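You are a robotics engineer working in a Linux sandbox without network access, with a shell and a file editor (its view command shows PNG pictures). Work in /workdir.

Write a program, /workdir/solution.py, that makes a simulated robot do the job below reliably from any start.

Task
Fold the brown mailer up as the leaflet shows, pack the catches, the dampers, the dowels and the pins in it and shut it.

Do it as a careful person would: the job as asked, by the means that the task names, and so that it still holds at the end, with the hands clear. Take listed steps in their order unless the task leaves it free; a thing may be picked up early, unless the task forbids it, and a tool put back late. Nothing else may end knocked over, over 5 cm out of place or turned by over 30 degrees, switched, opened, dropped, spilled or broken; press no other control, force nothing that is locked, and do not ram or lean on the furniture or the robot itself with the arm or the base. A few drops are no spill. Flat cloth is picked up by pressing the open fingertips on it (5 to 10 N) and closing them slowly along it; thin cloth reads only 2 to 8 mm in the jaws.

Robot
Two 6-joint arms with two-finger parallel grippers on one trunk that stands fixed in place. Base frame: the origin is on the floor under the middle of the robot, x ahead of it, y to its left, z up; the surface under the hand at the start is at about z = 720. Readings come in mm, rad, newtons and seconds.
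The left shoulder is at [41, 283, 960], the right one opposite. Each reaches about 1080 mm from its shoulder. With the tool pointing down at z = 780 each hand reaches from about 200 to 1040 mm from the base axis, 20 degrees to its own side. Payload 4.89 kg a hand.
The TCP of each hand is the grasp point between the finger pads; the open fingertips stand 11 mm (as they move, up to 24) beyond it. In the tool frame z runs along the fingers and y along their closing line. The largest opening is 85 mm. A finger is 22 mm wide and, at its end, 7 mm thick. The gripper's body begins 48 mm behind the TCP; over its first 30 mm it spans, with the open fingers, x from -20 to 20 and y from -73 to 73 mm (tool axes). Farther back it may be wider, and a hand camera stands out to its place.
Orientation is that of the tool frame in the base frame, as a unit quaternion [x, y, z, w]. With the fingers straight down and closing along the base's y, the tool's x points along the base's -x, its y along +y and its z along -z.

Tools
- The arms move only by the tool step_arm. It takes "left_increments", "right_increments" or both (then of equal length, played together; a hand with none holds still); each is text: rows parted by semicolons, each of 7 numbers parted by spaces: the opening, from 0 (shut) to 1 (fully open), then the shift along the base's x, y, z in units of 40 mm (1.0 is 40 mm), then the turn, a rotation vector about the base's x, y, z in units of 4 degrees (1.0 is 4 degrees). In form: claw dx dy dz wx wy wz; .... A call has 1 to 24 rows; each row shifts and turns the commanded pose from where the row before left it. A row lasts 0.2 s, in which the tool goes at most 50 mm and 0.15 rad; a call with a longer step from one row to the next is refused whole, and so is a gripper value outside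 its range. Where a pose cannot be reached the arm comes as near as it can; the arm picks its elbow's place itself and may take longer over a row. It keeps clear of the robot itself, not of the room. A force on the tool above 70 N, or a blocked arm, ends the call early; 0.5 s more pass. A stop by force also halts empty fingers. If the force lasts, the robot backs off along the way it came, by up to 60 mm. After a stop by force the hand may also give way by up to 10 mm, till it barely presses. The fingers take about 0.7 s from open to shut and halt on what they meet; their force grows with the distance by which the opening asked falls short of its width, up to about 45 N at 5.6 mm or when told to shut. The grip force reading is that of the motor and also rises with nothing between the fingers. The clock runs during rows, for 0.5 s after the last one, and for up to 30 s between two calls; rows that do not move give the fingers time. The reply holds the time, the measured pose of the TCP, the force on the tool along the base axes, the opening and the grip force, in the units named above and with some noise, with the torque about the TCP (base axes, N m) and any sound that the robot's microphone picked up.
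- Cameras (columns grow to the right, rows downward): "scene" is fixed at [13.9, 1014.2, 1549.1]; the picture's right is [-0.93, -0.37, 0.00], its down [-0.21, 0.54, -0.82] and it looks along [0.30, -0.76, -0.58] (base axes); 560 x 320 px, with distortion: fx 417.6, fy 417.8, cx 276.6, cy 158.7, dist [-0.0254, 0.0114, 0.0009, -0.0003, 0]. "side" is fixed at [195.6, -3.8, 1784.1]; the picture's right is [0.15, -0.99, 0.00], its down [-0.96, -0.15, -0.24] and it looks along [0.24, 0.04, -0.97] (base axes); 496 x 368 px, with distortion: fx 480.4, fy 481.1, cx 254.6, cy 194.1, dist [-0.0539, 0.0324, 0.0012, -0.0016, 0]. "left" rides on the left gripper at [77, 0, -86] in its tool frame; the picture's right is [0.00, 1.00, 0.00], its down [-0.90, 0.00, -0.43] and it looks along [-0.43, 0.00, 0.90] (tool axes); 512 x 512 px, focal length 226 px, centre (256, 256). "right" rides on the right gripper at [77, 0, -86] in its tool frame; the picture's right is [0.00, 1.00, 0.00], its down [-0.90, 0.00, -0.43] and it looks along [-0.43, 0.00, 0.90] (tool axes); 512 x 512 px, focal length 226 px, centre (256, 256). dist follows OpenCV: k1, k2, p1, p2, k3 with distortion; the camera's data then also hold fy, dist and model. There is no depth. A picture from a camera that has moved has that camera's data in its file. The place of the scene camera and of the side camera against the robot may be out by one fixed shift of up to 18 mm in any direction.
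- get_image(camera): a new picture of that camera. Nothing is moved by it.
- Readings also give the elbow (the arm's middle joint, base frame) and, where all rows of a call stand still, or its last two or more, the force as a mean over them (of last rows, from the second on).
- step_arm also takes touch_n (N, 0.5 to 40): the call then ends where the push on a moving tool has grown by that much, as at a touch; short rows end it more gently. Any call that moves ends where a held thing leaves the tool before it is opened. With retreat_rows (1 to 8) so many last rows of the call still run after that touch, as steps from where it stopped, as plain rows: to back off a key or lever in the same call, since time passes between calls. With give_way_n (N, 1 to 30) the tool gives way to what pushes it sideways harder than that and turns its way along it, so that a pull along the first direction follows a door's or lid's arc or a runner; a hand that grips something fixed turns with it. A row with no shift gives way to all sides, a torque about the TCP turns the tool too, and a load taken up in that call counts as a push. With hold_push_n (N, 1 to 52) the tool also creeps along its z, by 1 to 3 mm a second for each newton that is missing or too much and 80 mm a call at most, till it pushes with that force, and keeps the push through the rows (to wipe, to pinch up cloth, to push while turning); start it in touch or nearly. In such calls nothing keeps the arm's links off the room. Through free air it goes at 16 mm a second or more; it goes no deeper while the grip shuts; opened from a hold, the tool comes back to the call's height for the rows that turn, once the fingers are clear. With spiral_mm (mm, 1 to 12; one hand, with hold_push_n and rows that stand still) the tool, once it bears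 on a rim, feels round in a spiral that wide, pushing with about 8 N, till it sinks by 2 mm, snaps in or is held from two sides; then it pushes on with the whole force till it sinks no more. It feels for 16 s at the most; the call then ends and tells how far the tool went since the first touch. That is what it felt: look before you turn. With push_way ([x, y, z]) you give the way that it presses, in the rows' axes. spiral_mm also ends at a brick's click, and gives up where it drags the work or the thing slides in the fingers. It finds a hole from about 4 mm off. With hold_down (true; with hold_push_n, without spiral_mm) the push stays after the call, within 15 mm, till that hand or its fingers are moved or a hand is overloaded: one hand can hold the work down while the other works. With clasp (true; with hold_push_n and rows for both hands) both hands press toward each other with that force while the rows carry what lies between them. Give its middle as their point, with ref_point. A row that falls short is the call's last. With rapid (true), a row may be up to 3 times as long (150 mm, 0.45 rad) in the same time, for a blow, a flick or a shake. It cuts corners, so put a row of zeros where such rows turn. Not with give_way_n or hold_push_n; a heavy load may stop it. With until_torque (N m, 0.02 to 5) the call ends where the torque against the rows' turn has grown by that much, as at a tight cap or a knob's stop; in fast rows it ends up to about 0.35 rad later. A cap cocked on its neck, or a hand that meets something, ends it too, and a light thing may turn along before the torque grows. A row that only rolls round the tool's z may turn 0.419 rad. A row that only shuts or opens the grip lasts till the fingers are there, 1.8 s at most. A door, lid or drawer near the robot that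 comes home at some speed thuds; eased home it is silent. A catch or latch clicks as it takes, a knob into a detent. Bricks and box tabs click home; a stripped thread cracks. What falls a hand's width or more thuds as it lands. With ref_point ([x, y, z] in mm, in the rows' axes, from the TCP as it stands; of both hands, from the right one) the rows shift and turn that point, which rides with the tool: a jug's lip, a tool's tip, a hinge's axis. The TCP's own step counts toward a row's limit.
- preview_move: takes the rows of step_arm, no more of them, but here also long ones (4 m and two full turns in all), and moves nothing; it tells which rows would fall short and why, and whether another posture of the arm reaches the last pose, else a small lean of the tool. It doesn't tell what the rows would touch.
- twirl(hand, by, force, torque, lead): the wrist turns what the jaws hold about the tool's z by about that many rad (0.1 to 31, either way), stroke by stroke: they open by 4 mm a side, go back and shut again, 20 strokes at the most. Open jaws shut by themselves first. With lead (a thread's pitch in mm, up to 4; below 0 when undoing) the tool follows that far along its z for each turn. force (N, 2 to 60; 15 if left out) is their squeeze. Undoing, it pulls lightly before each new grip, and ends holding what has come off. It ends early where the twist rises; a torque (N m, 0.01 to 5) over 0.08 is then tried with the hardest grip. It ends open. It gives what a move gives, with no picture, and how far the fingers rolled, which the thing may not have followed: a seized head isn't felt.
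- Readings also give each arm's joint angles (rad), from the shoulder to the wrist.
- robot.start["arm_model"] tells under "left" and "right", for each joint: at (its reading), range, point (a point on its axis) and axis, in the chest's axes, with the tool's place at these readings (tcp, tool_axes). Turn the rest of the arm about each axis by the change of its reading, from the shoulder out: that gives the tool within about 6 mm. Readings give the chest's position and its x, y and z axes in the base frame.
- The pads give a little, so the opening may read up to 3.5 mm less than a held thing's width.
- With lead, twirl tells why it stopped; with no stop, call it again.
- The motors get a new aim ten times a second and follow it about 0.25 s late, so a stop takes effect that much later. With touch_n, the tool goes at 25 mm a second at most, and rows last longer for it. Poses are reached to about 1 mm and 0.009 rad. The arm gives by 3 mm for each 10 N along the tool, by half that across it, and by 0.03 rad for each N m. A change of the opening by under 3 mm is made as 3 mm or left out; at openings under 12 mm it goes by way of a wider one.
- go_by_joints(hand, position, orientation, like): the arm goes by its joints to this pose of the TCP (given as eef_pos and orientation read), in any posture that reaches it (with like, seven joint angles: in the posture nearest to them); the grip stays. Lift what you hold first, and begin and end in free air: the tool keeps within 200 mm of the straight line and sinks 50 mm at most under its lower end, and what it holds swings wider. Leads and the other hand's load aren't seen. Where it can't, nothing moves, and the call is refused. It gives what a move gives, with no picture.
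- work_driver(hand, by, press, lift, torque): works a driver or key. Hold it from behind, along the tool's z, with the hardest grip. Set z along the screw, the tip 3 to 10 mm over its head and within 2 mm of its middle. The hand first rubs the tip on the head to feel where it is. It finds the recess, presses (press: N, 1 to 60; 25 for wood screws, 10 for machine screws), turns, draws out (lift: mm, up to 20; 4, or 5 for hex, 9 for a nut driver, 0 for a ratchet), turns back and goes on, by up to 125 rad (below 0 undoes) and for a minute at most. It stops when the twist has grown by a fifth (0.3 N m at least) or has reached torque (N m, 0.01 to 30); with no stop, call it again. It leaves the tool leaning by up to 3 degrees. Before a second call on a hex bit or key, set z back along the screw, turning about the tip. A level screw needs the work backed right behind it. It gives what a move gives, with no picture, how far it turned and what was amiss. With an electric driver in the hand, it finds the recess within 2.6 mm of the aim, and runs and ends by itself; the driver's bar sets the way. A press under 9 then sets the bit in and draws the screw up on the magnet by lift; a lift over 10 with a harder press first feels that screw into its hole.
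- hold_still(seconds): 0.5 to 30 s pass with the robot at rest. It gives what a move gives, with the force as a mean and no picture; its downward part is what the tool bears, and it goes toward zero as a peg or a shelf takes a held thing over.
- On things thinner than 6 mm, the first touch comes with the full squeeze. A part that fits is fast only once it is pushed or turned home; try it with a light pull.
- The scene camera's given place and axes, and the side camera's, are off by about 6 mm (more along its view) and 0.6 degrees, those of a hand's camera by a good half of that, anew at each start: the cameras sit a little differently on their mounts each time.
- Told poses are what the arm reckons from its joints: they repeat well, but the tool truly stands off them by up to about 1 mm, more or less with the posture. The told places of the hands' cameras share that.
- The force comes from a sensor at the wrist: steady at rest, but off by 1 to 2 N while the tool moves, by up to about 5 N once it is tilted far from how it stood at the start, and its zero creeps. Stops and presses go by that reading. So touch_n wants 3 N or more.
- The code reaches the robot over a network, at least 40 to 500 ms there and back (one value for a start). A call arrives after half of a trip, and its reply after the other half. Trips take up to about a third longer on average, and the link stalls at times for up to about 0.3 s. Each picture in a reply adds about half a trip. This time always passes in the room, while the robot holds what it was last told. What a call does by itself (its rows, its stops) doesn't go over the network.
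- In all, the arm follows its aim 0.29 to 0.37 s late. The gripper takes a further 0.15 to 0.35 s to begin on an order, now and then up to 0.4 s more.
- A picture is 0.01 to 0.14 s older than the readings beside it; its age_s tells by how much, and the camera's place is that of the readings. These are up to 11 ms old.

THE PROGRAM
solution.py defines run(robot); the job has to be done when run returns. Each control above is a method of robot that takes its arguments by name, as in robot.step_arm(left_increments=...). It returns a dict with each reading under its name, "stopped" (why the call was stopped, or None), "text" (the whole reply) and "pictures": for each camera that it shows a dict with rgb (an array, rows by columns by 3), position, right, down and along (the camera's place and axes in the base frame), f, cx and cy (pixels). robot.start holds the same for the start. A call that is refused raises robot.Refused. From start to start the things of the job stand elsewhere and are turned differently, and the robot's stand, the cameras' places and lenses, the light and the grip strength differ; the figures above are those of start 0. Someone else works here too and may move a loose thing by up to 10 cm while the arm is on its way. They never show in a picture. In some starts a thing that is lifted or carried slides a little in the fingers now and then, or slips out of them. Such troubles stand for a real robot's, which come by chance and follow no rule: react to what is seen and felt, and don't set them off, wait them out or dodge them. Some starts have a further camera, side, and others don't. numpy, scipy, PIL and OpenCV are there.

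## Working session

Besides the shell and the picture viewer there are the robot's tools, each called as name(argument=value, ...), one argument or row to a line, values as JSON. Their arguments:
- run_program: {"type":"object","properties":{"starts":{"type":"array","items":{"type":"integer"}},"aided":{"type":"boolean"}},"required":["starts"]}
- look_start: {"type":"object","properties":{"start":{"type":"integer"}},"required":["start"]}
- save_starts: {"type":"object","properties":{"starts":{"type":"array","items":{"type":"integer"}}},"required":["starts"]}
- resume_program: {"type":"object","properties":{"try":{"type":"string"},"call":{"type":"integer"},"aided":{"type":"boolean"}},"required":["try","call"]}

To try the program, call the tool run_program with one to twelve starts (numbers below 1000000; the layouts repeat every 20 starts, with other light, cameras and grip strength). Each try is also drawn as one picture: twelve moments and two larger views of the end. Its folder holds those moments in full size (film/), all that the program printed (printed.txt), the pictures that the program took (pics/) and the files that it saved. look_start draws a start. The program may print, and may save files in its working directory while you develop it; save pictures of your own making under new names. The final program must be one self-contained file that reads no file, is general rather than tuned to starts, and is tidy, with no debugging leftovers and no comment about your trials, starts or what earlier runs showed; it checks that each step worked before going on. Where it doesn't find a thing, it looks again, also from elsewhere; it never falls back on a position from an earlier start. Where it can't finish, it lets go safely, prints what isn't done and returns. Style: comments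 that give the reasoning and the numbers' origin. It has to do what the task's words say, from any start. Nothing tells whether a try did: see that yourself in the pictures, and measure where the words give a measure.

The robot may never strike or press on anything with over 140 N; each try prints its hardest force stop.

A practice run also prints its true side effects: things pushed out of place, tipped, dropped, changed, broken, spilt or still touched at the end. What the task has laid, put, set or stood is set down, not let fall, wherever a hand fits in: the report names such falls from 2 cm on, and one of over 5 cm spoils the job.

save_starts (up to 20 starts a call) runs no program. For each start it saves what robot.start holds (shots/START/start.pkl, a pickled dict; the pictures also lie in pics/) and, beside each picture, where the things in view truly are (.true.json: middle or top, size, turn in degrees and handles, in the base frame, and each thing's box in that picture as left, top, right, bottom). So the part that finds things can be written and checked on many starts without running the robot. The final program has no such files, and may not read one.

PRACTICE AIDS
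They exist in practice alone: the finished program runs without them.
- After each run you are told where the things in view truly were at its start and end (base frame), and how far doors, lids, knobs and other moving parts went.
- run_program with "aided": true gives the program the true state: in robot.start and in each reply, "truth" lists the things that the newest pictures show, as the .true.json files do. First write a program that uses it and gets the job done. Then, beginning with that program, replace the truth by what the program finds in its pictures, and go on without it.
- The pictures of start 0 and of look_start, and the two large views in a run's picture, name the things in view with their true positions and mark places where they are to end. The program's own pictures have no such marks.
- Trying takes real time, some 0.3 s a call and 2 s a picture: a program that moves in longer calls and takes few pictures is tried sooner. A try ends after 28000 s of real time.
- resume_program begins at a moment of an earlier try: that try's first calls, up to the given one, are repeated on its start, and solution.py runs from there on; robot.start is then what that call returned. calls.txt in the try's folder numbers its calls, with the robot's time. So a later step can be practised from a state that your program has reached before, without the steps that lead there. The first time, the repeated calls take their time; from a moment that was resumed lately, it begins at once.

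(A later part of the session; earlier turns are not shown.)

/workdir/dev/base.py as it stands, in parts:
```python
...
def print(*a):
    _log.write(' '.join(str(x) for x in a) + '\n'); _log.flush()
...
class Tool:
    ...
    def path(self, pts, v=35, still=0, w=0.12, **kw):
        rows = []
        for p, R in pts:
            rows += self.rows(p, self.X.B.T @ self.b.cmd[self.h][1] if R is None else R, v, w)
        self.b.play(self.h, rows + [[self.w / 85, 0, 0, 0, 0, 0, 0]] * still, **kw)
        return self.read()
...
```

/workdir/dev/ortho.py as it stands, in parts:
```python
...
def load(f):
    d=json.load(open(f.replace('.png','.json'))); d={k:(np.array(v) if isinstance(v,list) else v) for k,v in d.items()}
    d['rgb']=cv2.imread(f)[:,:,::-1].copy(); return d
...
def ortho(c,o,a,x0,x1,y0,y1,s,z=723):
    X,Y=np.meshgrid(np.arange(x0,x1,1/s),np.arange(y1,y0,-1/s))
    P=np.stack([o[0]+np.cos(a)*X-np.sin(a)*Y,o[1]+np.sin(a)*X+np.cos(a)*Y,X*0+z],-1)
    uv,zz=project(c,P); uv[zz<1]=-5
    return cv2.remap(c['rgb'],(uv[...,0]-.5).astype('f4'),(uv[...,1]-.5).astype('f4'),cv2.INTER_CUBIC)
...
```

run_program(
  starts=[1],
  aided=true,
)

```text
start 1: the program ran to its end; ended at 133 s after 66 calls; force stops 1, the hardest at 70 N; side effects: wr box is still touched; picture: runs/016_start1/film.png
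truly, at the start (base frame, mm): brown mailer middle [507.0, -3.0, 721.0], turned -88.0 degrees; catches middle [620.0, 397.0, 729.0], turned 134.0 degrees; brown mailer inside top [511.0, -3.0, 723.0], turned -88.0 degrees; dampers middle [739.0, 194.0, 729.0], turned -147.0 degrees; dowels middle [759.0, -211.0, 729.0], turned 106.0 degrees; pins middle [666.0, -372.0, 729.0], turned 55.0 degrees; brown mailer right inner wall middle [512.0, -190.0, 721.0], turned to 0.0 degrees (shut 90.0, open 0.0); brown mailer right back ear middle [591.0, -119.0, 721.0], turned to 0.0 degrees (shut 90.0, open 0.0); brown mailer right wall top middle [512.0, -159.0, 721.0], turned to 0.0 degrees (shut 90.0, open 0.0); brown mailer right lid wing middle [672.0, -105.0, 721.0], turned to 0.0 degrees (shut 90.0, open 0.0); brown mailer right outer wall middle [511.0, -129.0, 721.0], turned to -0.0 degrees (shut 90.0, open 0.0); brown mailer right front ear middle [430.0, -123.0, 721.0], turned to -0.0 degrees (shut 90.0, open 0.0); brown mailer back wall middle [589.0, 0.0, 721.0], turned to -0.0 degrees (shut 90.0, open 0.0); brown mailer left inner wall middle [501.0, 184.0, 721.0], turned to 0.0 degrees (shut 90.0, open 0.0); brown mailer lid middle [668.0, 2.0, 721.0], turned to -0.0 degrees (shut 90.0, open 0.0); brown mailer left back ear middle [584.0, 118.0, 721.0], turned to 0.0 degrees (shut 90.0, open 0.0)
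truly, at the end (base frame, mm): brown mailer middle [544.0, 0.0, 721.0], turned -84.0 degrees; catches middle [620.0, 397.0, 729.0], turned 134.0 degrees; brown mailer inside top [548.0, 1.0, 723.0], turned -84.0 degrees; dampers middle [739.0, 194.0, 729.0], turned -147.0 degrees; dowels middle [759.0, -211.0, 729.0], turned 106.0 degrees; pins middle [666.0, -372.0, 729.0], turned 55.0 degrees; brown mailer front wall middle [463.0, -8.0, 726.0], turned to 9.9 degrees (shut 90.0, open 0.0); brown mailer back wall middle [625.0, 9.0, 722.0], turned to 0.1 degrees (shut 90.0, open 0.0); brown mailer left outer wall middle [530.0, 126.0, 722.0], turned to 0.7 degrees (shut 90.0, open 0.0); brown mailer left back ear middle [611.0, 127.0, 722.0], turned to 1.3 degrees (shut 90.0, open 0.0); brown mailer right front ear middle [477.0, -126.0, 726.0], turned to -0.0 degrees (shut 90.0, open 0.0); brown mailer left wall top middle [527.0, 156.0, 722.0], turned to -0.2 degrees (shut 90.0, open 0.0); brown mailer left front ear middle [452.0, 110.0, 726.0], turned to 0.0 degrees (shut 90.0, open 0.0); brown mailer lid middle [704.0, 18.0, 722.0], turned to -0.1 degrees (shut 90.0, open 0.0); brown mailer right outer wall middle [557.0, -125.0, 722.0], turned to 0.2 degrees (shut 90.0, open 0.0); brown mailer left inner wall middle [524.0, 186.0, 722.0], turned to -0.1 degrees (shut 90.0, open 0.0)
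truly, parts that move: brown mailer right inner wall turns from 90 (shut) to 0 (open) degrees: 0 at the start, 0 to 0 on the way, 0 at the end; brown mailer right back ear turns from 90 (shut) to 0 (open) degrees: 0 at the start, 0 to 0.4 on the way, 0.4 at the end; brown mailer right wall top turns from 90 (shut) to 0 (open) degrees: 0 at the start, -0.2 to 0 on the way, -0.2 at the end; brown mailer right lid wing turns from 90 (shut) to 0 (open) degrees: 0 at the start, 0 to 0 on the way, 0 at the end; brown mailer right outer wall turns from 90 (shut) to 0 (open) degrees: -0 at the start, -0 to 0.5 on the way, 0.2 at the end; brown mailer right front ear turns from 90 (shut) to 0 (open) degrees: -0 at the start, -0 to -0 on the way, -0 at the end; brown mailer back wall turns from 90 (shut) to 0 (open) degrees: -0 at the start, -0 to 3.2 on the way, 0.1 at the end; brown mailer left inner wall turns from 90 (shut) to 0 (open) degrees: 0 at the start, -0.1 to 0 on the way, -0.1 at the end
```

```bash
cd /workdir; cat > dev/log.sh <<'EOF'
cat $(ls -d /workdir/runs/* | tail -1)/log.txt | sed -E 's/ [A-Z]+=-?0\b//g; s/\.0([],])/\1/g'
EOF
sh dev/log.sh
```

```text
l [-20.  45.  60.] [-20.5  43.5  59.7] F [0.1 0.7 0.6] w 60.4 t 3.5
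l [-20.  45.  10.] [-20.4  44.2  10. ] F [0.5 0.4 1. ] w 60.4 t 4.7
l [-20.  45.  -2.] [-19.8  45.7   7.4] F [ 2.1 -1.9 23.2] w 61.9 t 8.4
table [  27.7 -115.1    3.1] [ 0.  -0.   2.2]
edge -107.0 [  27.9 -109.6    3. ] [ 0.2 -9.6  4.3]
[  28.5 -109.     6.3] [ 0.3 -6.5 -1. ]
up FW=3 LOW=1 ([509, -3, 721], -88, 0)
18 [  28.4 -109.1    7. ] [-0.2 -5.9 -1.6]
 FW=4 LOW=1 ([509, -3, 721], -88, 0)
28 [  28.1 -109.1    6.6] [-1.1 -5.8 -2.5]
 FW=4 LOW=1 ([509, -3, 721], -88, 0)
38 [  27.9 -109.3    7.1] [-0.9 -5.7 -2.9]
 FW=5 LOW=1 ([509, -3, 721], -88, 0)
3 [  28.4 -107.3    6. ] [ -0.3 -10.1  -2.7]
 FW=4 LOW=1 ([510, -2, 721], -88, 0)
6 [  28.2 -104.4    5.9] [  0.  -11.6  -2.6]
 FW=4 LOW=1 ([513, -2, 721], -87, 0)
12 [ 28.9 -99.3   5.6] [  1.2 -12.9  -2.3]
 FW=3 LBE=1 LOW=1 ([517, -1, 721], -87, 0)
[ 28.7 -98.7  11.9] [  1.2 -12.5  -3.8]
 FW=8 LBE=1 LOW=1 ([518, -1, 722], -87, 0)
[ 29.1 -95.6  17.6] [  0.5 -13.2  -3.5]
 BW=2 FW=10 LBE=1 LOW=1 ([520, -1, 723], -87, 2)
[ 29.5 -91.6  24.4] [  1.5 -16.9  -2.8]
 BW=3 FW=14 LBE=1 LOW=1 ([522, -1, 724], -87, 3)
[ 30.3 -82.5  30.2] [  3.  -16.3  -0.3]
 FW=30 LBE=1 LOW=1 ([526, -1, 722], -86, 0)
rel FW=10 LBE=1 ([524, -1, 721], -86, 0)
NOTE ['stopped in row 16 (left hand): the force on the tool passed its limit at 70 N (the readings are from after the stop); the commanded pose is now the measured one']
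[ 29.2 -74.5  13.2] [ 0.1  0.1 -0.1]
held 70 FW=10 LBE=1 LOW=1 ([544, 0, 721], -84, 0)
rel FW=10 LBE=1 LOW=1 ([544, 0, 721], -84, 0)
[ 27.9 -59.4  29.7] [ 0.3 -0.6 -0.3]
held 90 FW=10 LBE=1 LOW=1 ([544, 0, 721], -84, 0)
rel FW=10 LBE=1 LOW=1 ([544, 0, 721], -84, 0)
20s FW=10 LBE=1 LOW=1 ([544, 0, 721], -84, 0)
[ 27.8 -47.3  34.9] [ 0.4 -0.7 -0. ]
held 110 FW=10 LBE=1 LOW=1 ([544, 0, 721], -84, 0)
rel FW=10 LBE=1 LOW=1 ([544, 0, 721], -84, 0)
[ 28.2 -40.5  24.7] [ 0.2 -0.8  0. ]
held 130 FW=10 LBE=1 LOW=1 ([544, 0, 721], -84, 0)
rel FW=10 LBE=1 LOW=1 ([544, 0, 721], -84, 0)
[ 28.  -30.5  19.5] [ 0.2 -0.8 -0.1]
held 150 FW=10 LBE=1 LOW=1 ([544, 0, 721], -84, 0)
rel FW=10 LBE=1 LOW=1 ([544, 0, 721], -84, 0)
```

```bash
cd /workdir && ls && ls dev runs && cat dev/base.py
```

```text
dev
pics
runs
shots
solution.py
start0
dev:
base.py
e1.py
e2.py
e3.py
e4.py
log.sh
ortho.py

runs:
002_start0
003_start0
004_start1
005_start1
006_start1
007_start0
008_start1
009_start1
010_start1
011_start1
012_start1
013_start1
014_start1
015_start1
016_start1
import numpy as np, cv2, math
from scipy.spatial.transform import Rotation as Rot

def unit(v):
    v = np.asarray(v, float); return v / np.linalg.norm(v)

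def frame(z, y):
    z = unit(z); y = np.asarray(y, float); y = unit(y - z * (y @ z))
    return np.column_stack([np.cross(y, z), y, z])

class Bot:
    def __init__(self, robot):
        self.r = robot; self.last = robot.start
        self.cmd = {}; self.claw = {}
        for h in ('left', 'right'):
            self.cmd[h] = self.pose(h); self.claw[h] = self.last[h + '_width'] / 85.
    def pose(self, h):
        return np.array(self.last[h + '_eef_pos'], float), Rot.from_quat(self.last[h + '_orientation']).as_matrix()
    def rows(self, h, p, R, n=None, claw=None, v=35., w=0.12):
        p0, R0 = self.cmd[h]
        d = np.asarray(p, float) - p0; rv = Rot.from_matrix(R @ R0.T).as_rotvec()
        if n is None: n = int(max(1, math.ceil(np.linalg.norm(d) / v), math.ceil(np.linalg.norm(rv) / w)))
        c = self.claw[h] if claw is None else claw
        self.claw[h] = c
        self.cmd[h] = (np.asarray(p, float), R)
        tot = np.r_[d / 40, np.degrees(rv) / 4]
        cum = np.round(np.outer(np.arange(n + 1) / n, tot), 3)
        self.cmd[h] = (p0 + cum[-1, :3] * 40, Rot.from_rotvec(np.radians(cum[-1, 3:] * 4)).as_matrix() @ R0)
        return [[min(1, c), *x] for x in np.diff(cum, axis=0)]
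    def play(self, h, rows, **kw):
        for i in range(0, len(rows), 24):
            txt = '; '.join(' '.join('%.5f' % x for x in r) for r in rows[i:i + 24])
            self.last = self.r.step_arm(**{h + '_increments': txt}, **kw)
            odd = [l for l in self.last['text'].split('\n') if not l.startswith(('t:', 'left_', 'right_', 'chest', 'left joints', 'right joints', 'stops so'))]
            if odd: print('NOTE', odd)
            if self.last['stopped']:
                self.cmd[h] = self.pose(h); break
        p, R = self.pose(h)
        if np.linalg.norm(p - self.cmd[h][0]) > 2.5 and np.linalg.norm(self.last[h + '_ft_force']) < 2.5:
            print('RESYNC', h, p - self.cmd[h][0]); self.cmd[h] = p, R
        return self.last
    def go(self, h, p, R=None, claw=None, v=35., **kw):
        R = self.cmd[h][1] if R is None else R
        return self.play(h, self.rows(h, p, R, claw=claw, v=v), **kw)

def truth(r):
    t = r['truth']
    t = t['things'] if isinstance(t, dict) else t
    return {x['name'].replace('brown mailer ', ''): x for x in t}
def show(r, tag=''):
    T = truth(r)
    s = ' '.join('%s=%.0f' % (''.join(w[0] for w in n.split()).upper(), t['now']) for n, t in sorted(T.items()) if 'now' in t)
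    m = T.get('brown mailer')
    print(tag, s, (m['centre'], m['yaw'], m['tilt']) if m else None)
_log = open('log.txt', 'w')
def print(*a):
    _log.write(' '.join(str(x) for x in a) + '\n'); _log.flush()
np.set_printoptions(suppress=True, precision=1, linewidth=200)
class Box:
    def __init__(self, b, m):
        self.b = b; self.set(m)
    def set(self, m):
        self.c = np.array(m['centre'], float); self.c[2] = 720; self.B = Rot.from_rotvec([0, 0, math.radians(m['yaw'])]).as_matrix()
    def rows(self, h, p, z=None, y=None, L=24, **kw):
        R = self.b.cmd[h][1] if z is None else frame(self.B @ np.array(z, float), self.B @ np.array(y, float))
        return self.b.rows(h, self.c + self.B @ np.array(p, float) - R[:, 2] * L, R, **kw)
    def rep(self, h, tag='', L=24):
        r = self.b.last; q, Rq = self.b.pose(h)
        print(h[0], tag, self.B.T @ (q + Rq[:, 2] * L - self.c), 'F', self.B.T @ r[h + '_ft_force'], 'w', r[h + '_width'], 't', r['t'])
    def tip(self, h, p, z=None, y=None, L=24, claw=None, v=35., n=None, still=0, **kw):
        rows = self.rows(h, p, z, y, L, claw=claw, v=v, n=n)
        r = self.b.play(h, rows + [[rows[0][0], 0, 0, 0, 0, 0, 0]] * still, **kw)
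        self.rep(h, np.array(p, float), L); return r
Ct = np.column_stack([[0, 1, 0], [-0.902, 0, -0.431], [-0.431, 0, 0.902]])
def cam_pose(cam, along, right):
    along = unit(along); right = np.asarray(right, float); right = unit(right - along * (right @ along))
    R = np.column_stack([right, np.cross(along, right), along]) @ Ct.T; R = frame(R[:, 2], R[:, 1])
    return np.asarray(cam, float) - R @ np.array([77, 0, -86.]), R
def _path(self, h, pts, z=None, y=None, L=24, v=4., still=0, **kw):
    rows = []
    for p in pts:
        rows += self.rows(h, p, z, y, L, v=v)
    r = self.b.play(h, rows + [[rows[0][0], 0, 0, 0, 0, 0, 0]] * still, **kw)
    self.rep(h, np.array(pts[-1], float), L); return r
Box.path = _path
sin = lambda a: math.sin(math.radians(a)); cos = lambda a: math.cos(math.radians(a)); tan = lambda a: math.tan(math.radians(a))

def reach(w): return 24 - 56.7 + math.sqrt(57 ** 2 - (w / 2 - 6) ** 2)

class Tool:
    """a point fixed in the tool, moved in box coordinates"""
    def __init__(self, X, h, w, off):
        self.X = X; self.b = X.b; self.h = h; self.w = w; self.off = np.array(off, float); self.f0 = 0
    def rows(self, p, R, v=35, w=0.12):
        X = self.X; Rw = X.B @ R
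        return self.b.rows(self.h, X.c + X.B @ np.array(p, float) - Rw @ self.off, Rw, claw=self.w / 85, v=v, w=w)
    def go(self, p, R=None, v=35, still=0, w=0.12, **kw):
        return self.path([(p, R)], v, still, w, **kw)
    def path(self, pts, v=35, still=0, w=0.12, **kw):
        rows = []
        for p, R in pts:
            rows += self.rows(p, self.X.B.T @ self.b.cmd[self.h][1] if R is None else R, v, w)
        self.b.play(self.h, rows + [[self.w / 85, 0, 0, 0, 0, 0, 0]] * still, **kw)
        return self.read()
    def read(self):
        X = self.X; q, Rq = self.b.pose(self.h); r = self.b.last
        return X.B.T @ (q + Rq @ self.off - X.c), X.B.T @ r.get(self.h + '_mean force', r[self.h + '_ft_force']) - self.f0
```

View /workdir/start0/pics/000_scene.png

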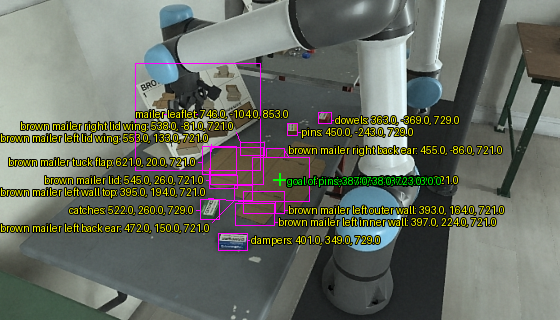

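View /workdir/start0/pics/000_side.png

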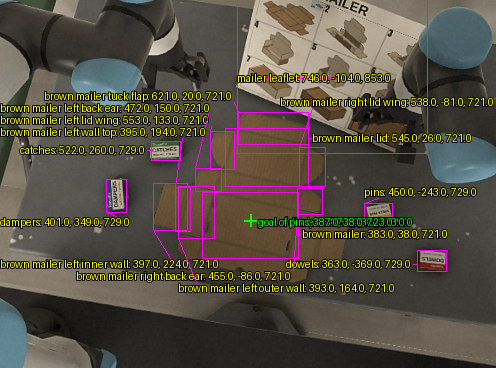

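```bash
cd /workdir && cat dev/e3.py && cat dev/log.sh && cat dev/ortho.py && python3 -c "
import json
d=json.load(open('shots/1/pics/000_side.true.json'))
for t in d['things']: print(t)
" | cut -c1-420
```

```text
def run(robot):
    b = Bot(robot); X = Box(b, truth(robot.start)['brown mailer']); tip = X.tip
    pic = lambda tag='': show(robot.get_image(camera='right'), tag)
    zl = [0.6, 0, -1]; Lh = reach(60)
    tip('left', [-20, 45, 60], zl, [0, -1, 0], claw=60/85, L=Lh)
    tip('left', [-20, 45, 10], L=Lh); tip('left', [-20, 45, -2], L=Lh, v=1, still=2)
    w = 50; A = Tool(X, 'right', w, [0, w / 2 + 3, reach(w) - 3])   # centre of the round tip
    Rt = lambda t: frame([0, sin(t), -cos(t)], [0, -1, 0])
    x = 28
    A.go([x, -115, 40], Rt(8), still=4); q, A.f0 = A.go([x, -115, 7], still=2)
    q, f = A.go([x, -115, 1.5], v=1, still=2); print('table', q, f)
    zt = q[2]
    for y in np.arange(-112, -95, 1.):
        q, f = A.go([x, y, zt - 1.5], still=2, v=1)
        if f[1] < -9: break
    print('edge', y, q, f)
    print(*A.go([x, y, zt + 4], v=1, still=2)); pic('up')
    for t in (18, 28, 38):
        print(t, *A.path([([x, y, zt + 4], Rt(k)) for k in range(t - 8, t + 1, 2)], still=2)); pic()
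    for dy in (3, 6, 12):
        print(dy, *A.go([x, y + dy, zt + 3], v=1, still=3)); pic()
    for yy, z in [(-95, 12), (-92, 18), (-86, 25), (-78, 30)]:
        print(*A.go([x, yy, z], v=2, still=3)); pic()
    A.go([x, -125, 12], v=5); pic('rel')
    A.go([x, -125, 12], Rt(8))
    for th, zc in [(70, 12), (90, 30), (110, 35), (130, 25), (150, 20)]:
        A.go([x, -125, zc], v=10)
        y = -54 + (zc - 1.35) * tan(th - 90) - 4.35 / cos(th - 90)
        print(*A.go([x, y, zc], v=4, still=3)); pic('held %d' % th)
        A.go([x, -125, zc], v=10, still=3); pic('rel')
        if th in (90,):
            b.last = robot.hold_still(seconds=20); pic('20s')
cat $(ls -d /workdir/runs/* | tail -1)/log.txt | sed -E 's/ [A-Z]+=-?0\b//g; s/\.0([],])/\1/g'
import cv2,json,glob,numpy as np,sys
def load(f):
    d=json.load(open(f.replace('.png','.json'))); d={k:(np.array(v) if isinstance(v,list) else v) for k,v in d.items()}
    d['rgb']=cv2.imread(f)[:,:,::-1].copy(); return d
def project(c,P):
    d=P-c['position']; z=d@c['along']; x=d@c['right']/z; y=d@c['down']/z
    if 'dist' in c:
        k1,k2,p1,p2,k3=c['dist']; r=x*x+y*y; g=1+k1*r+k2*r*r+k3*r**3
        x,y=x*g+2*p1*x*y+p2*(r+2*x*x), y*g+p1*(r+2*y*y)+2*p2*x*y
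    return np.stack([c['f']*x+c['cx'],c.get('fy',c['f'])*y+c['cy']],-1),z
def ortho(c,o,a,x0,x1,y0,y1,s,z=723):
    X,Y=np.meshgrid(np.arange(x0,x1,1/s),np.arange(y1,y0,-1/s))
    P=np.stack([o[0]+np.cos(a)*X-np.sin(a)*Y,o[1]+np.sin(a)*X+np.cos(a)*Y,X*0+z],-1)
    uv,zz=project(c,P); uv[zz<1]=-5
    return cv2.remap(c['rgb'],(uv[...,0]-.5).astype('f4'),(uv[...,1]-.5).astype('f4'),cv2.INTER_CUBIC)
def grid(im,x0,x1,y0,y1,s,step=20):
    for x in range(int(np.ceil(x0/step))*step,int(x1),step):
        cv2.line(im,(int((x-x0)*s),0),(int((x-x0)*s),8),(255,255,0),1); cv2.putText(im,str(x),(int((x-x0)*s)-10,22),0,.35,(255,255,0),1)
        for y in range(int(np.ceil(y0/step))*step,int(y1),step): cv2.circle(im,(int((x-x0)*s),int((y1-y)*s)),1,(0,255,255),-1)
    for y in range(int(np.ceil(y0/step))*step,int(y1),step):
        cv2.putText(im,str(y),(2,int((y1-y)*s)+4),0,.35,(255,255,0),1)
    return im
{'name': 'brown mailer', 'centre': [507.0, -3.0, 721.0], 'size': [196.0, 108.0, 3.0], 'yaw': -88.0, 'tilt': 0, 'foot_top_z': [720.0, 723.0], 'box': [223, 157, 297, 214]}
{'name': 'catches', 'centre': [620.0, 397.0, 729.0], 'size': [66.0, 38.0, 18.0], 'yaw': 134.0, 'tilt': 0, 'foot_top_z': [720.0, 738.0], 'box': [392, 168, 410, 193]}
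{'name': 'brown mailer inside', 'top': [511.0, -3.0, 723.0], 'size': [152.0, 81.0], 'yaw': -88.0}
{'name': 'dampers', 'centre': [739.0, 194.0, 729.0], 'size': [70.0, 36.0, 18.0], 'yaw': -147.0, 'tilt': 0, 'foot_top_z': [720.0, 738.0], 'box': [335, 228, 362, 253]}
{'name': 'dowels', 'centre': [759.0, -211.0, 729.0], 'size': [56.0, 38.0, 18.0], 'yaw': 106.0, 'tilt': 0, 'foot_top_z': [720.0, 738.0], 'box': [206, 279, 229, 301]}
{'name': 'pins', 'centre': [666.0, -372.0, 729.0], 'size': [52.0, 36.0, 18.0], 'yaw': 55.0, 'tilt': 0, 'foot_top_z': [720.0, 738.0], 'box': [144, 272, 164, 284]}
{'name': 'brown mailer right inner wall', 'centre': [512.0, -190.0, 721.0], 'handles': [[513.0, -209.0, 721.0]], 'moves': 'turns', 'axis': [-1.0, -0.03, 0.0], 'pivot': [512.0, -163.0, 721.0], 'now': 0.0, 'shut_open': [90.0, 0.0], 'box': [186, 186, 214, 224]}
{'name': 'brown mailer right back ear', 'centre': [591.0, -119.0, 721.0], 'handles': [[587.0, -137.0, 721.0]], 'moves': 'turns', 'axis': [-1.0, -0.03, 0.0], 'pivot': [592.0, -95.0, 721.0], 'now': 0.0, 'shut_open': [90.0, 0.0], 'box': [220, 214, 241, 233]}
{'name': 'brown mailer right wall top', 'centre': [512.0, -159.0, 721.0], 'moves': 'turns', 'axis': [-1.0, -0.03, 0.0], 'pivot': [511.0, -156.0, 721.0], 'now': 0.0, 'shut_open': [90.0, 0.0], 'box': [203, 186, 216, 219]}
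{'name': 'brown mailer right lid wing', 'centre': [672.0, -105.0, 721.0], 'handles': [[684.0, -122.0, 721.0]], 'moves': 'turns', 'axis': [-1.0, -0.03, 0.0], 'pivot': [669.0, -85.0, 721.0], 'now': 0.0, 'shut_open': [90.0, 0.0], 'box': [234, 231, 255, 262]}
{'name': 'brown mailer right outer wall', 'centre': [511.0, -129.0, 721.0], 'moves': 'turns', 'axis': [-1.0, -0.03, 0.0], 'pivot': [510.0, -101.0, 721.0], 'now': -0.0, 'shut_open': [90.0, 0.0], 'box': [204, 179, 234, 220]}
{'name': 'brown mailer right front ear', 'centre': [430.0, -123.0, 721.0], 'handles': [[435.0, -142.0, 721.0]], 'moves': 'turns', 'axis': [-1.0, -0.03, 0.0], 'pivot': [428.0, -100.0, 721.0], 'now': -0.0, 'shut_open': [90.0, 0.0], 'box': [203, 162, 223, 182]}
{'name': 'brown mailer back wall', 'centre': [589.0, 0.0, 721.0], 'moves': 'turns', 'axis': [0.03, -1.0, 0.0], 'pivot': [561.0, -1.0, 721.0], 'now': -0.0, 'shut_open': [90.0, 0.0], 'box': [235, 192, 302, 231]}
{'name': 'brown mailer left inner wall', 'centre': [501.0, 184.0, 721.0], 'handles': [[501.0, 204.0, 721.0]], 'moves': 'turns', 'axis': [1.0, 0.03, 0.0], 'pivot': [502.0, 157.0, 721.0], 'now': 0.0, 'shut_open': [90.0, 0.0], 'box': [305, 146, 333, 184]}
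{'name': 'brown mailer lid', 'centre': [668.0, 2.0, 721.0], 'moves': 'turns', 'axis': [0.03, -1.0, 0.0], 'pivot': [616.0, 1.0, 721.0], 'now': -0.0, 'shut_open': [90.0, 0.0], 'box': [244, 210, 312, 264]}
{'name': 'brown mailer left back ear', 'centre': [584.0, 118.0, 721.0], 'handles': [[579.0, 136.0, 721.0]], 'moves': 'turns', 'axis': [1.0, 0.03, 0.0], 'pivot': [586.0, 95.0, 721.0], 'now': 0.0, 'shut_open': [90.0, 0.0], 'box': [296, 188, 316, 209]}
```

```bash
cd /workdir && python3 -c "
import cv2,numpy as np
ims=[cv2.imread('shots/%d/pics/000_side.png'%i) for i in range(20)]
ims=[cv2.resize(i,(372,276),interpolation=cv2.INTER_AREA) for i in ims]
for k,i in enumerate(ims): cv2.putText(i,str(k),(5,20),0,0.7,(0,255,255),2)
cv2.imwrite('pics/all_side.png',np.vstack([np.hstack(ims[r*5:r*5+5]) for r in range(4)]))
"
```

```text
(no output)
```

View /workdir/pics/all_side.png

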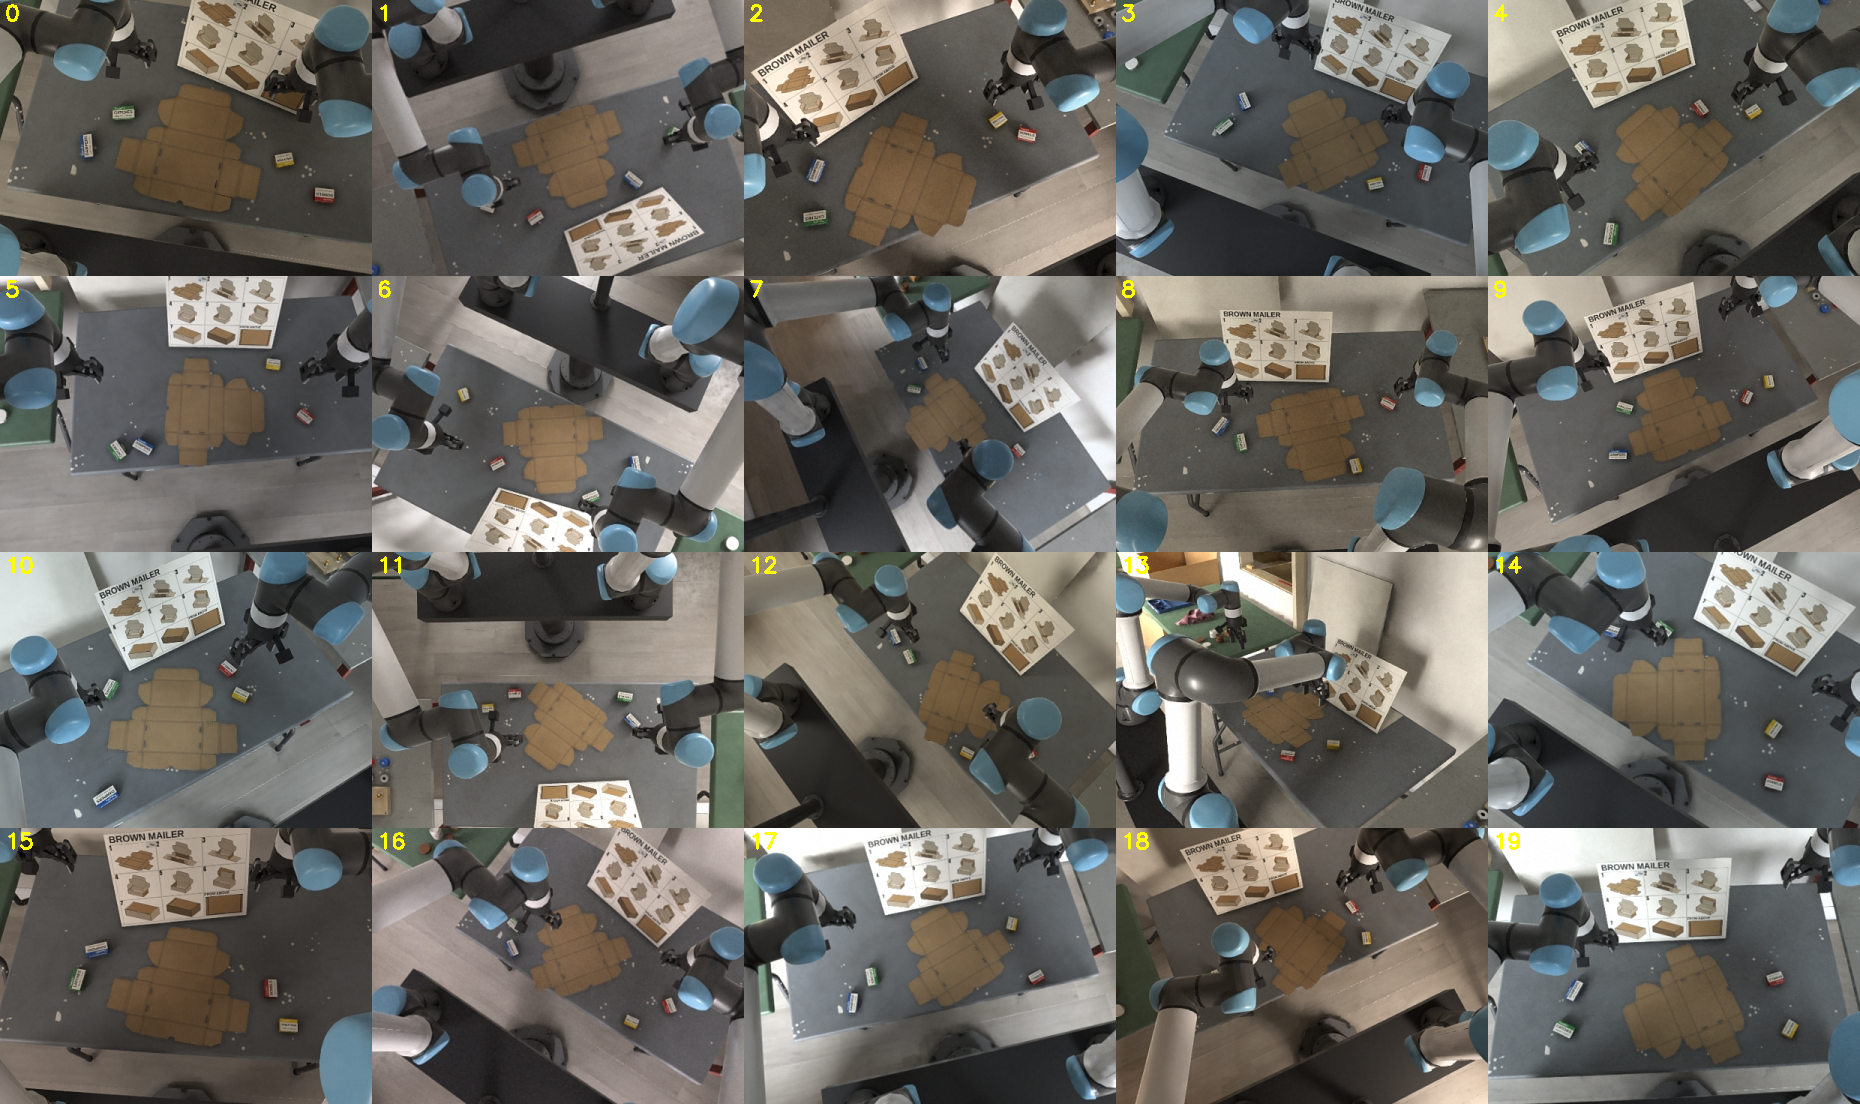

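```bash
cd /workdir && cat > dev/lay.py <<'EOF'
import json,glob,numpy as np,pickle
def things(s):
    T={}
    for f in glob.glob('/workdir/shots/%d/pics/*.true.json'%s):
        for t in json.load(open(f))['things']: T[t['name']]=t
    return T
if __name__=='__main__':
  for s in range(20):
    T=things(s); m=T['brown mailer']; l=T.get('mailer leaflet')
    print(s,m['centre'][:2],m['yaw'],m['foot_top_z'],'|',l and (l['centre'],l['size'],l['yaw'],l['tilt']),'|',[T[k]['centre'][:2] if k in T else None for k in('catches','dampers','dowels','pins')])
EOF
python3 dev/lay.py | sed 's/\.0//g'; python3 -c "
import pickle
d=pickle.load(open('/workdir/shots/1/start.pkl','rb'))
print(d.keys()); print(d['arm_model'])"
```

```text
0 [383, 38] -94 [720, 723] | ([746, -104, 853], [420, 193, 265], -105, 0) | [[522, 260], [401, 349], [363, -369], [450, -243]]
1 [507, -3] -88 [720, 723] | None | [[620, 397], [739, 194], [759, -211], [666, -372]]
2 [589, 59] 138 [720, 723] | ([919, 82, 853], [420, 193, 265], -75, 0) | [[547, 315], [689, 275], [547, -398], [628, -331]]
3 [453, -140] -45 [720, 723] | None | [[408, 297], [530, 266], [493, -481], [392, -318]]
4 [511, -73] -80 [720, 723] | None | [[450, 235], [744, 174], [652, -251], [537, -405]]
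5 [654, 48] 173 [720, 723] | None | [[514, 342], [523, 247], [588, -363], [814, -279]]
6 [492, 56] -60 [720, 723] | ([865, 179, 853], [420, 193, 265], -80, 0) | [[671, 322], [468, 431], [718, -94], [520, -360]]
7 [662, 110] 97 [720, 723] | None | [[530, 300], [633, 408], [827, -225], [627, -274]]
8 [680, -158] 100 [720, 723] | None | [[574, 116], [647, 196], [718, -478], [462, -318]]
9 [385, -43] -94 [720, 723] | ([770, -78, 853], [420, 193, 265], -94, 0) | [[558, 136], [386, 232], [386, -354], [409, -479]]
10 [555, 110] -120 [720, 723] | None | [[816, 227], [476, 379], [687, -183], [575, -169]]
11 [598, 119] -126 [720, 723] | None | [[508, 366], [618, 402], [493, -136], [561, -262]]
12 [611, -15] -150 [720, 723] | None | [[594, 239], [602, 359], [710, -419], [501, -247]]
13 [580, 91] -87 [720, 723] | None | [[541, 448], [685, 297], [486, -141], [677, -207]]
14 [490, 51] 32 [720, 723] | None | [[653, 255], [553, 400], [391, -332], [543, -248]]
15 [435, 15] -97 [720, 723] | ([822, 32, 853], [420, 193, 265], -80, 0) | [[494, 334], [599, 290], [502, -266], [390, -317]]
16 [559, 11] -37 [720, 723] | None | [[546, 341], [450, 293], [597, -386], [458, -285]]
17 [491, -11] -71 [720, 723] | ([862, 30, 853], [420, 193, 265], -90, 0) | [[522, 333], [439, 423], [385, -286], [616, -252]]
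18 [569, -86] -62 [720, 723] | None | [[635, 340], [503, 265], [680, -351], [519, -343]]
19 [472, -94] 20 [720, 723] | ([799, 10, 853], [420, 193, 265], -90, 0) | [[391, 368], [525, 344], [534, -358], [357, -382]]
dict_keys(['stopped', 'text', 't', 'left_eef_pos', 'left_orientation', 'left_ft_force', 'left_ft_torque', 'left_width', 'left_grasp_force', 'left_joint angles', 'left_elbow', 'right_eef_pos', 'right_orientation', 'right_ft_force', 'right_ft_torque', 'right_width', 'right_grasp_force', 'right_joint angles', 'right_elbow', 'chest position', 'chest axes', 'pictures', 'arm_model'])
{'left': {'at': [-0.05934, 0.19932, 0.0, 1.56259, 1.76226, 1.57062, -0.05917], 'range': [[-2.96706, 2.96706], [-1.65806, 1.95477], [0.0, 0.0], [0.03491, 2.86234], [-1.15192, 4.76475], [-2.96706, 2.96706], [-3.05433, 3.05433]], 'point': [[60.0, 420.0, 0.0], [68.2, 282.2, 0.0], [68.2, 282.2, 0.0], [144.4, 418.0, 416.6], [528.6, 440.8, 342.1], [536.1, 314.0, 342.1], [636.0, 320.0, 242.2]], 'axis': [[0.0, 0.0, -1.0], [-0.0593, 0.9982, 0.0], [0.0, 0.0, 0.0], [-0.0593, 0.9982, 0.0], [0.0593, -0.9982, 0.0], [0.9982, 0.0593, 0.0003], [-0.0003, 0.0002, 1.0]], 'slides': [False, False, False, False, False, False, False], 'tcp': [636.0, 319.9, 100.1], 'tool_axes': [[-1.0, -0.0001, -0.0003], [-0.0001, 1.0, -0.0002], [0.0003, -0.0002, -1.0]]}, 'right': {'at': [0.04032, 0.21974, 0.0, 1.68023, 1.90049, 1.57062, 0.04032], 'range': [[-2.96706, 2.96706], [-1.65806, 1.95477], [0.0, 0.0], [0.03491, 2.86234], [-1.15192, 4.76475], [-2.96706, 2.96706], [-3.05433, 3.05433]], 'point': [[60.0, -420.0, 0.0], [54.4, -282.1, 0.0], [54.4, -282.1, 0.0], [152.3, -409.3, 414.8], [523.0, -394.3, 288.0], [517.8, -267.4, 288.0], [617.8, -263.4, 188.0]], 'axis': [[0.0, 0.0, 1.0], [-0.0403, 0.9992, 0.0], [0.0, 0.0, 0.0], [-0.0403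, 0.9992, 0.0], [0.0403, -0.9992, 0.0], [-0.9992, -0.0403, -0.0004], [0.0004, 0.0001, -1.0]], 'slides': [False, False, False, False, False, False, False], 'tcp': [617.9, -263.4, 46.0], 'tool_axes': [[-1.0, 0.0, -0.0004], [0.0, 1.0, 0.0001], [0.0004, 0.0001, -1.0]]}}
```

```bash
cd /workdir && cat > dev/t1.py <<'EOF'
import sys; sys.path.insert(0,'dev')
from ortho import *
ims=[]
for s in range(20):
    c=load('shots/%d/pics/000_side.png'%s)
    im=ortho(c,(0,0),-np.pi/2,-700,700,100,1100,0.33,720)[:,:,::-1].copy()
    for x in range(200,1100,100): cv2.line(im,(0,int((1100-x)*.33)),(12,int((1100-x)*.33)),(0,255,255),1); cv2.putText(im,str(x),(14,int((1100-x)*.33)+4),0,.35,(0,255,255),1); cv2.line(im,(226,int((1100-x)*.33)),(236,int((1100-x)*.33)),(0,255,255),1)
    cv2.putText(im,str(s),(420,20),0,0.7,(0,255,255),2); ims.append(im)
cv2.imwrite('pics/all_ortho.png',np.vstack([np.hstack(ims[r*4:r*4+4]) for r in range(5)]))
EOF
python3 dev/t1.py
```

```text
(no output)
```

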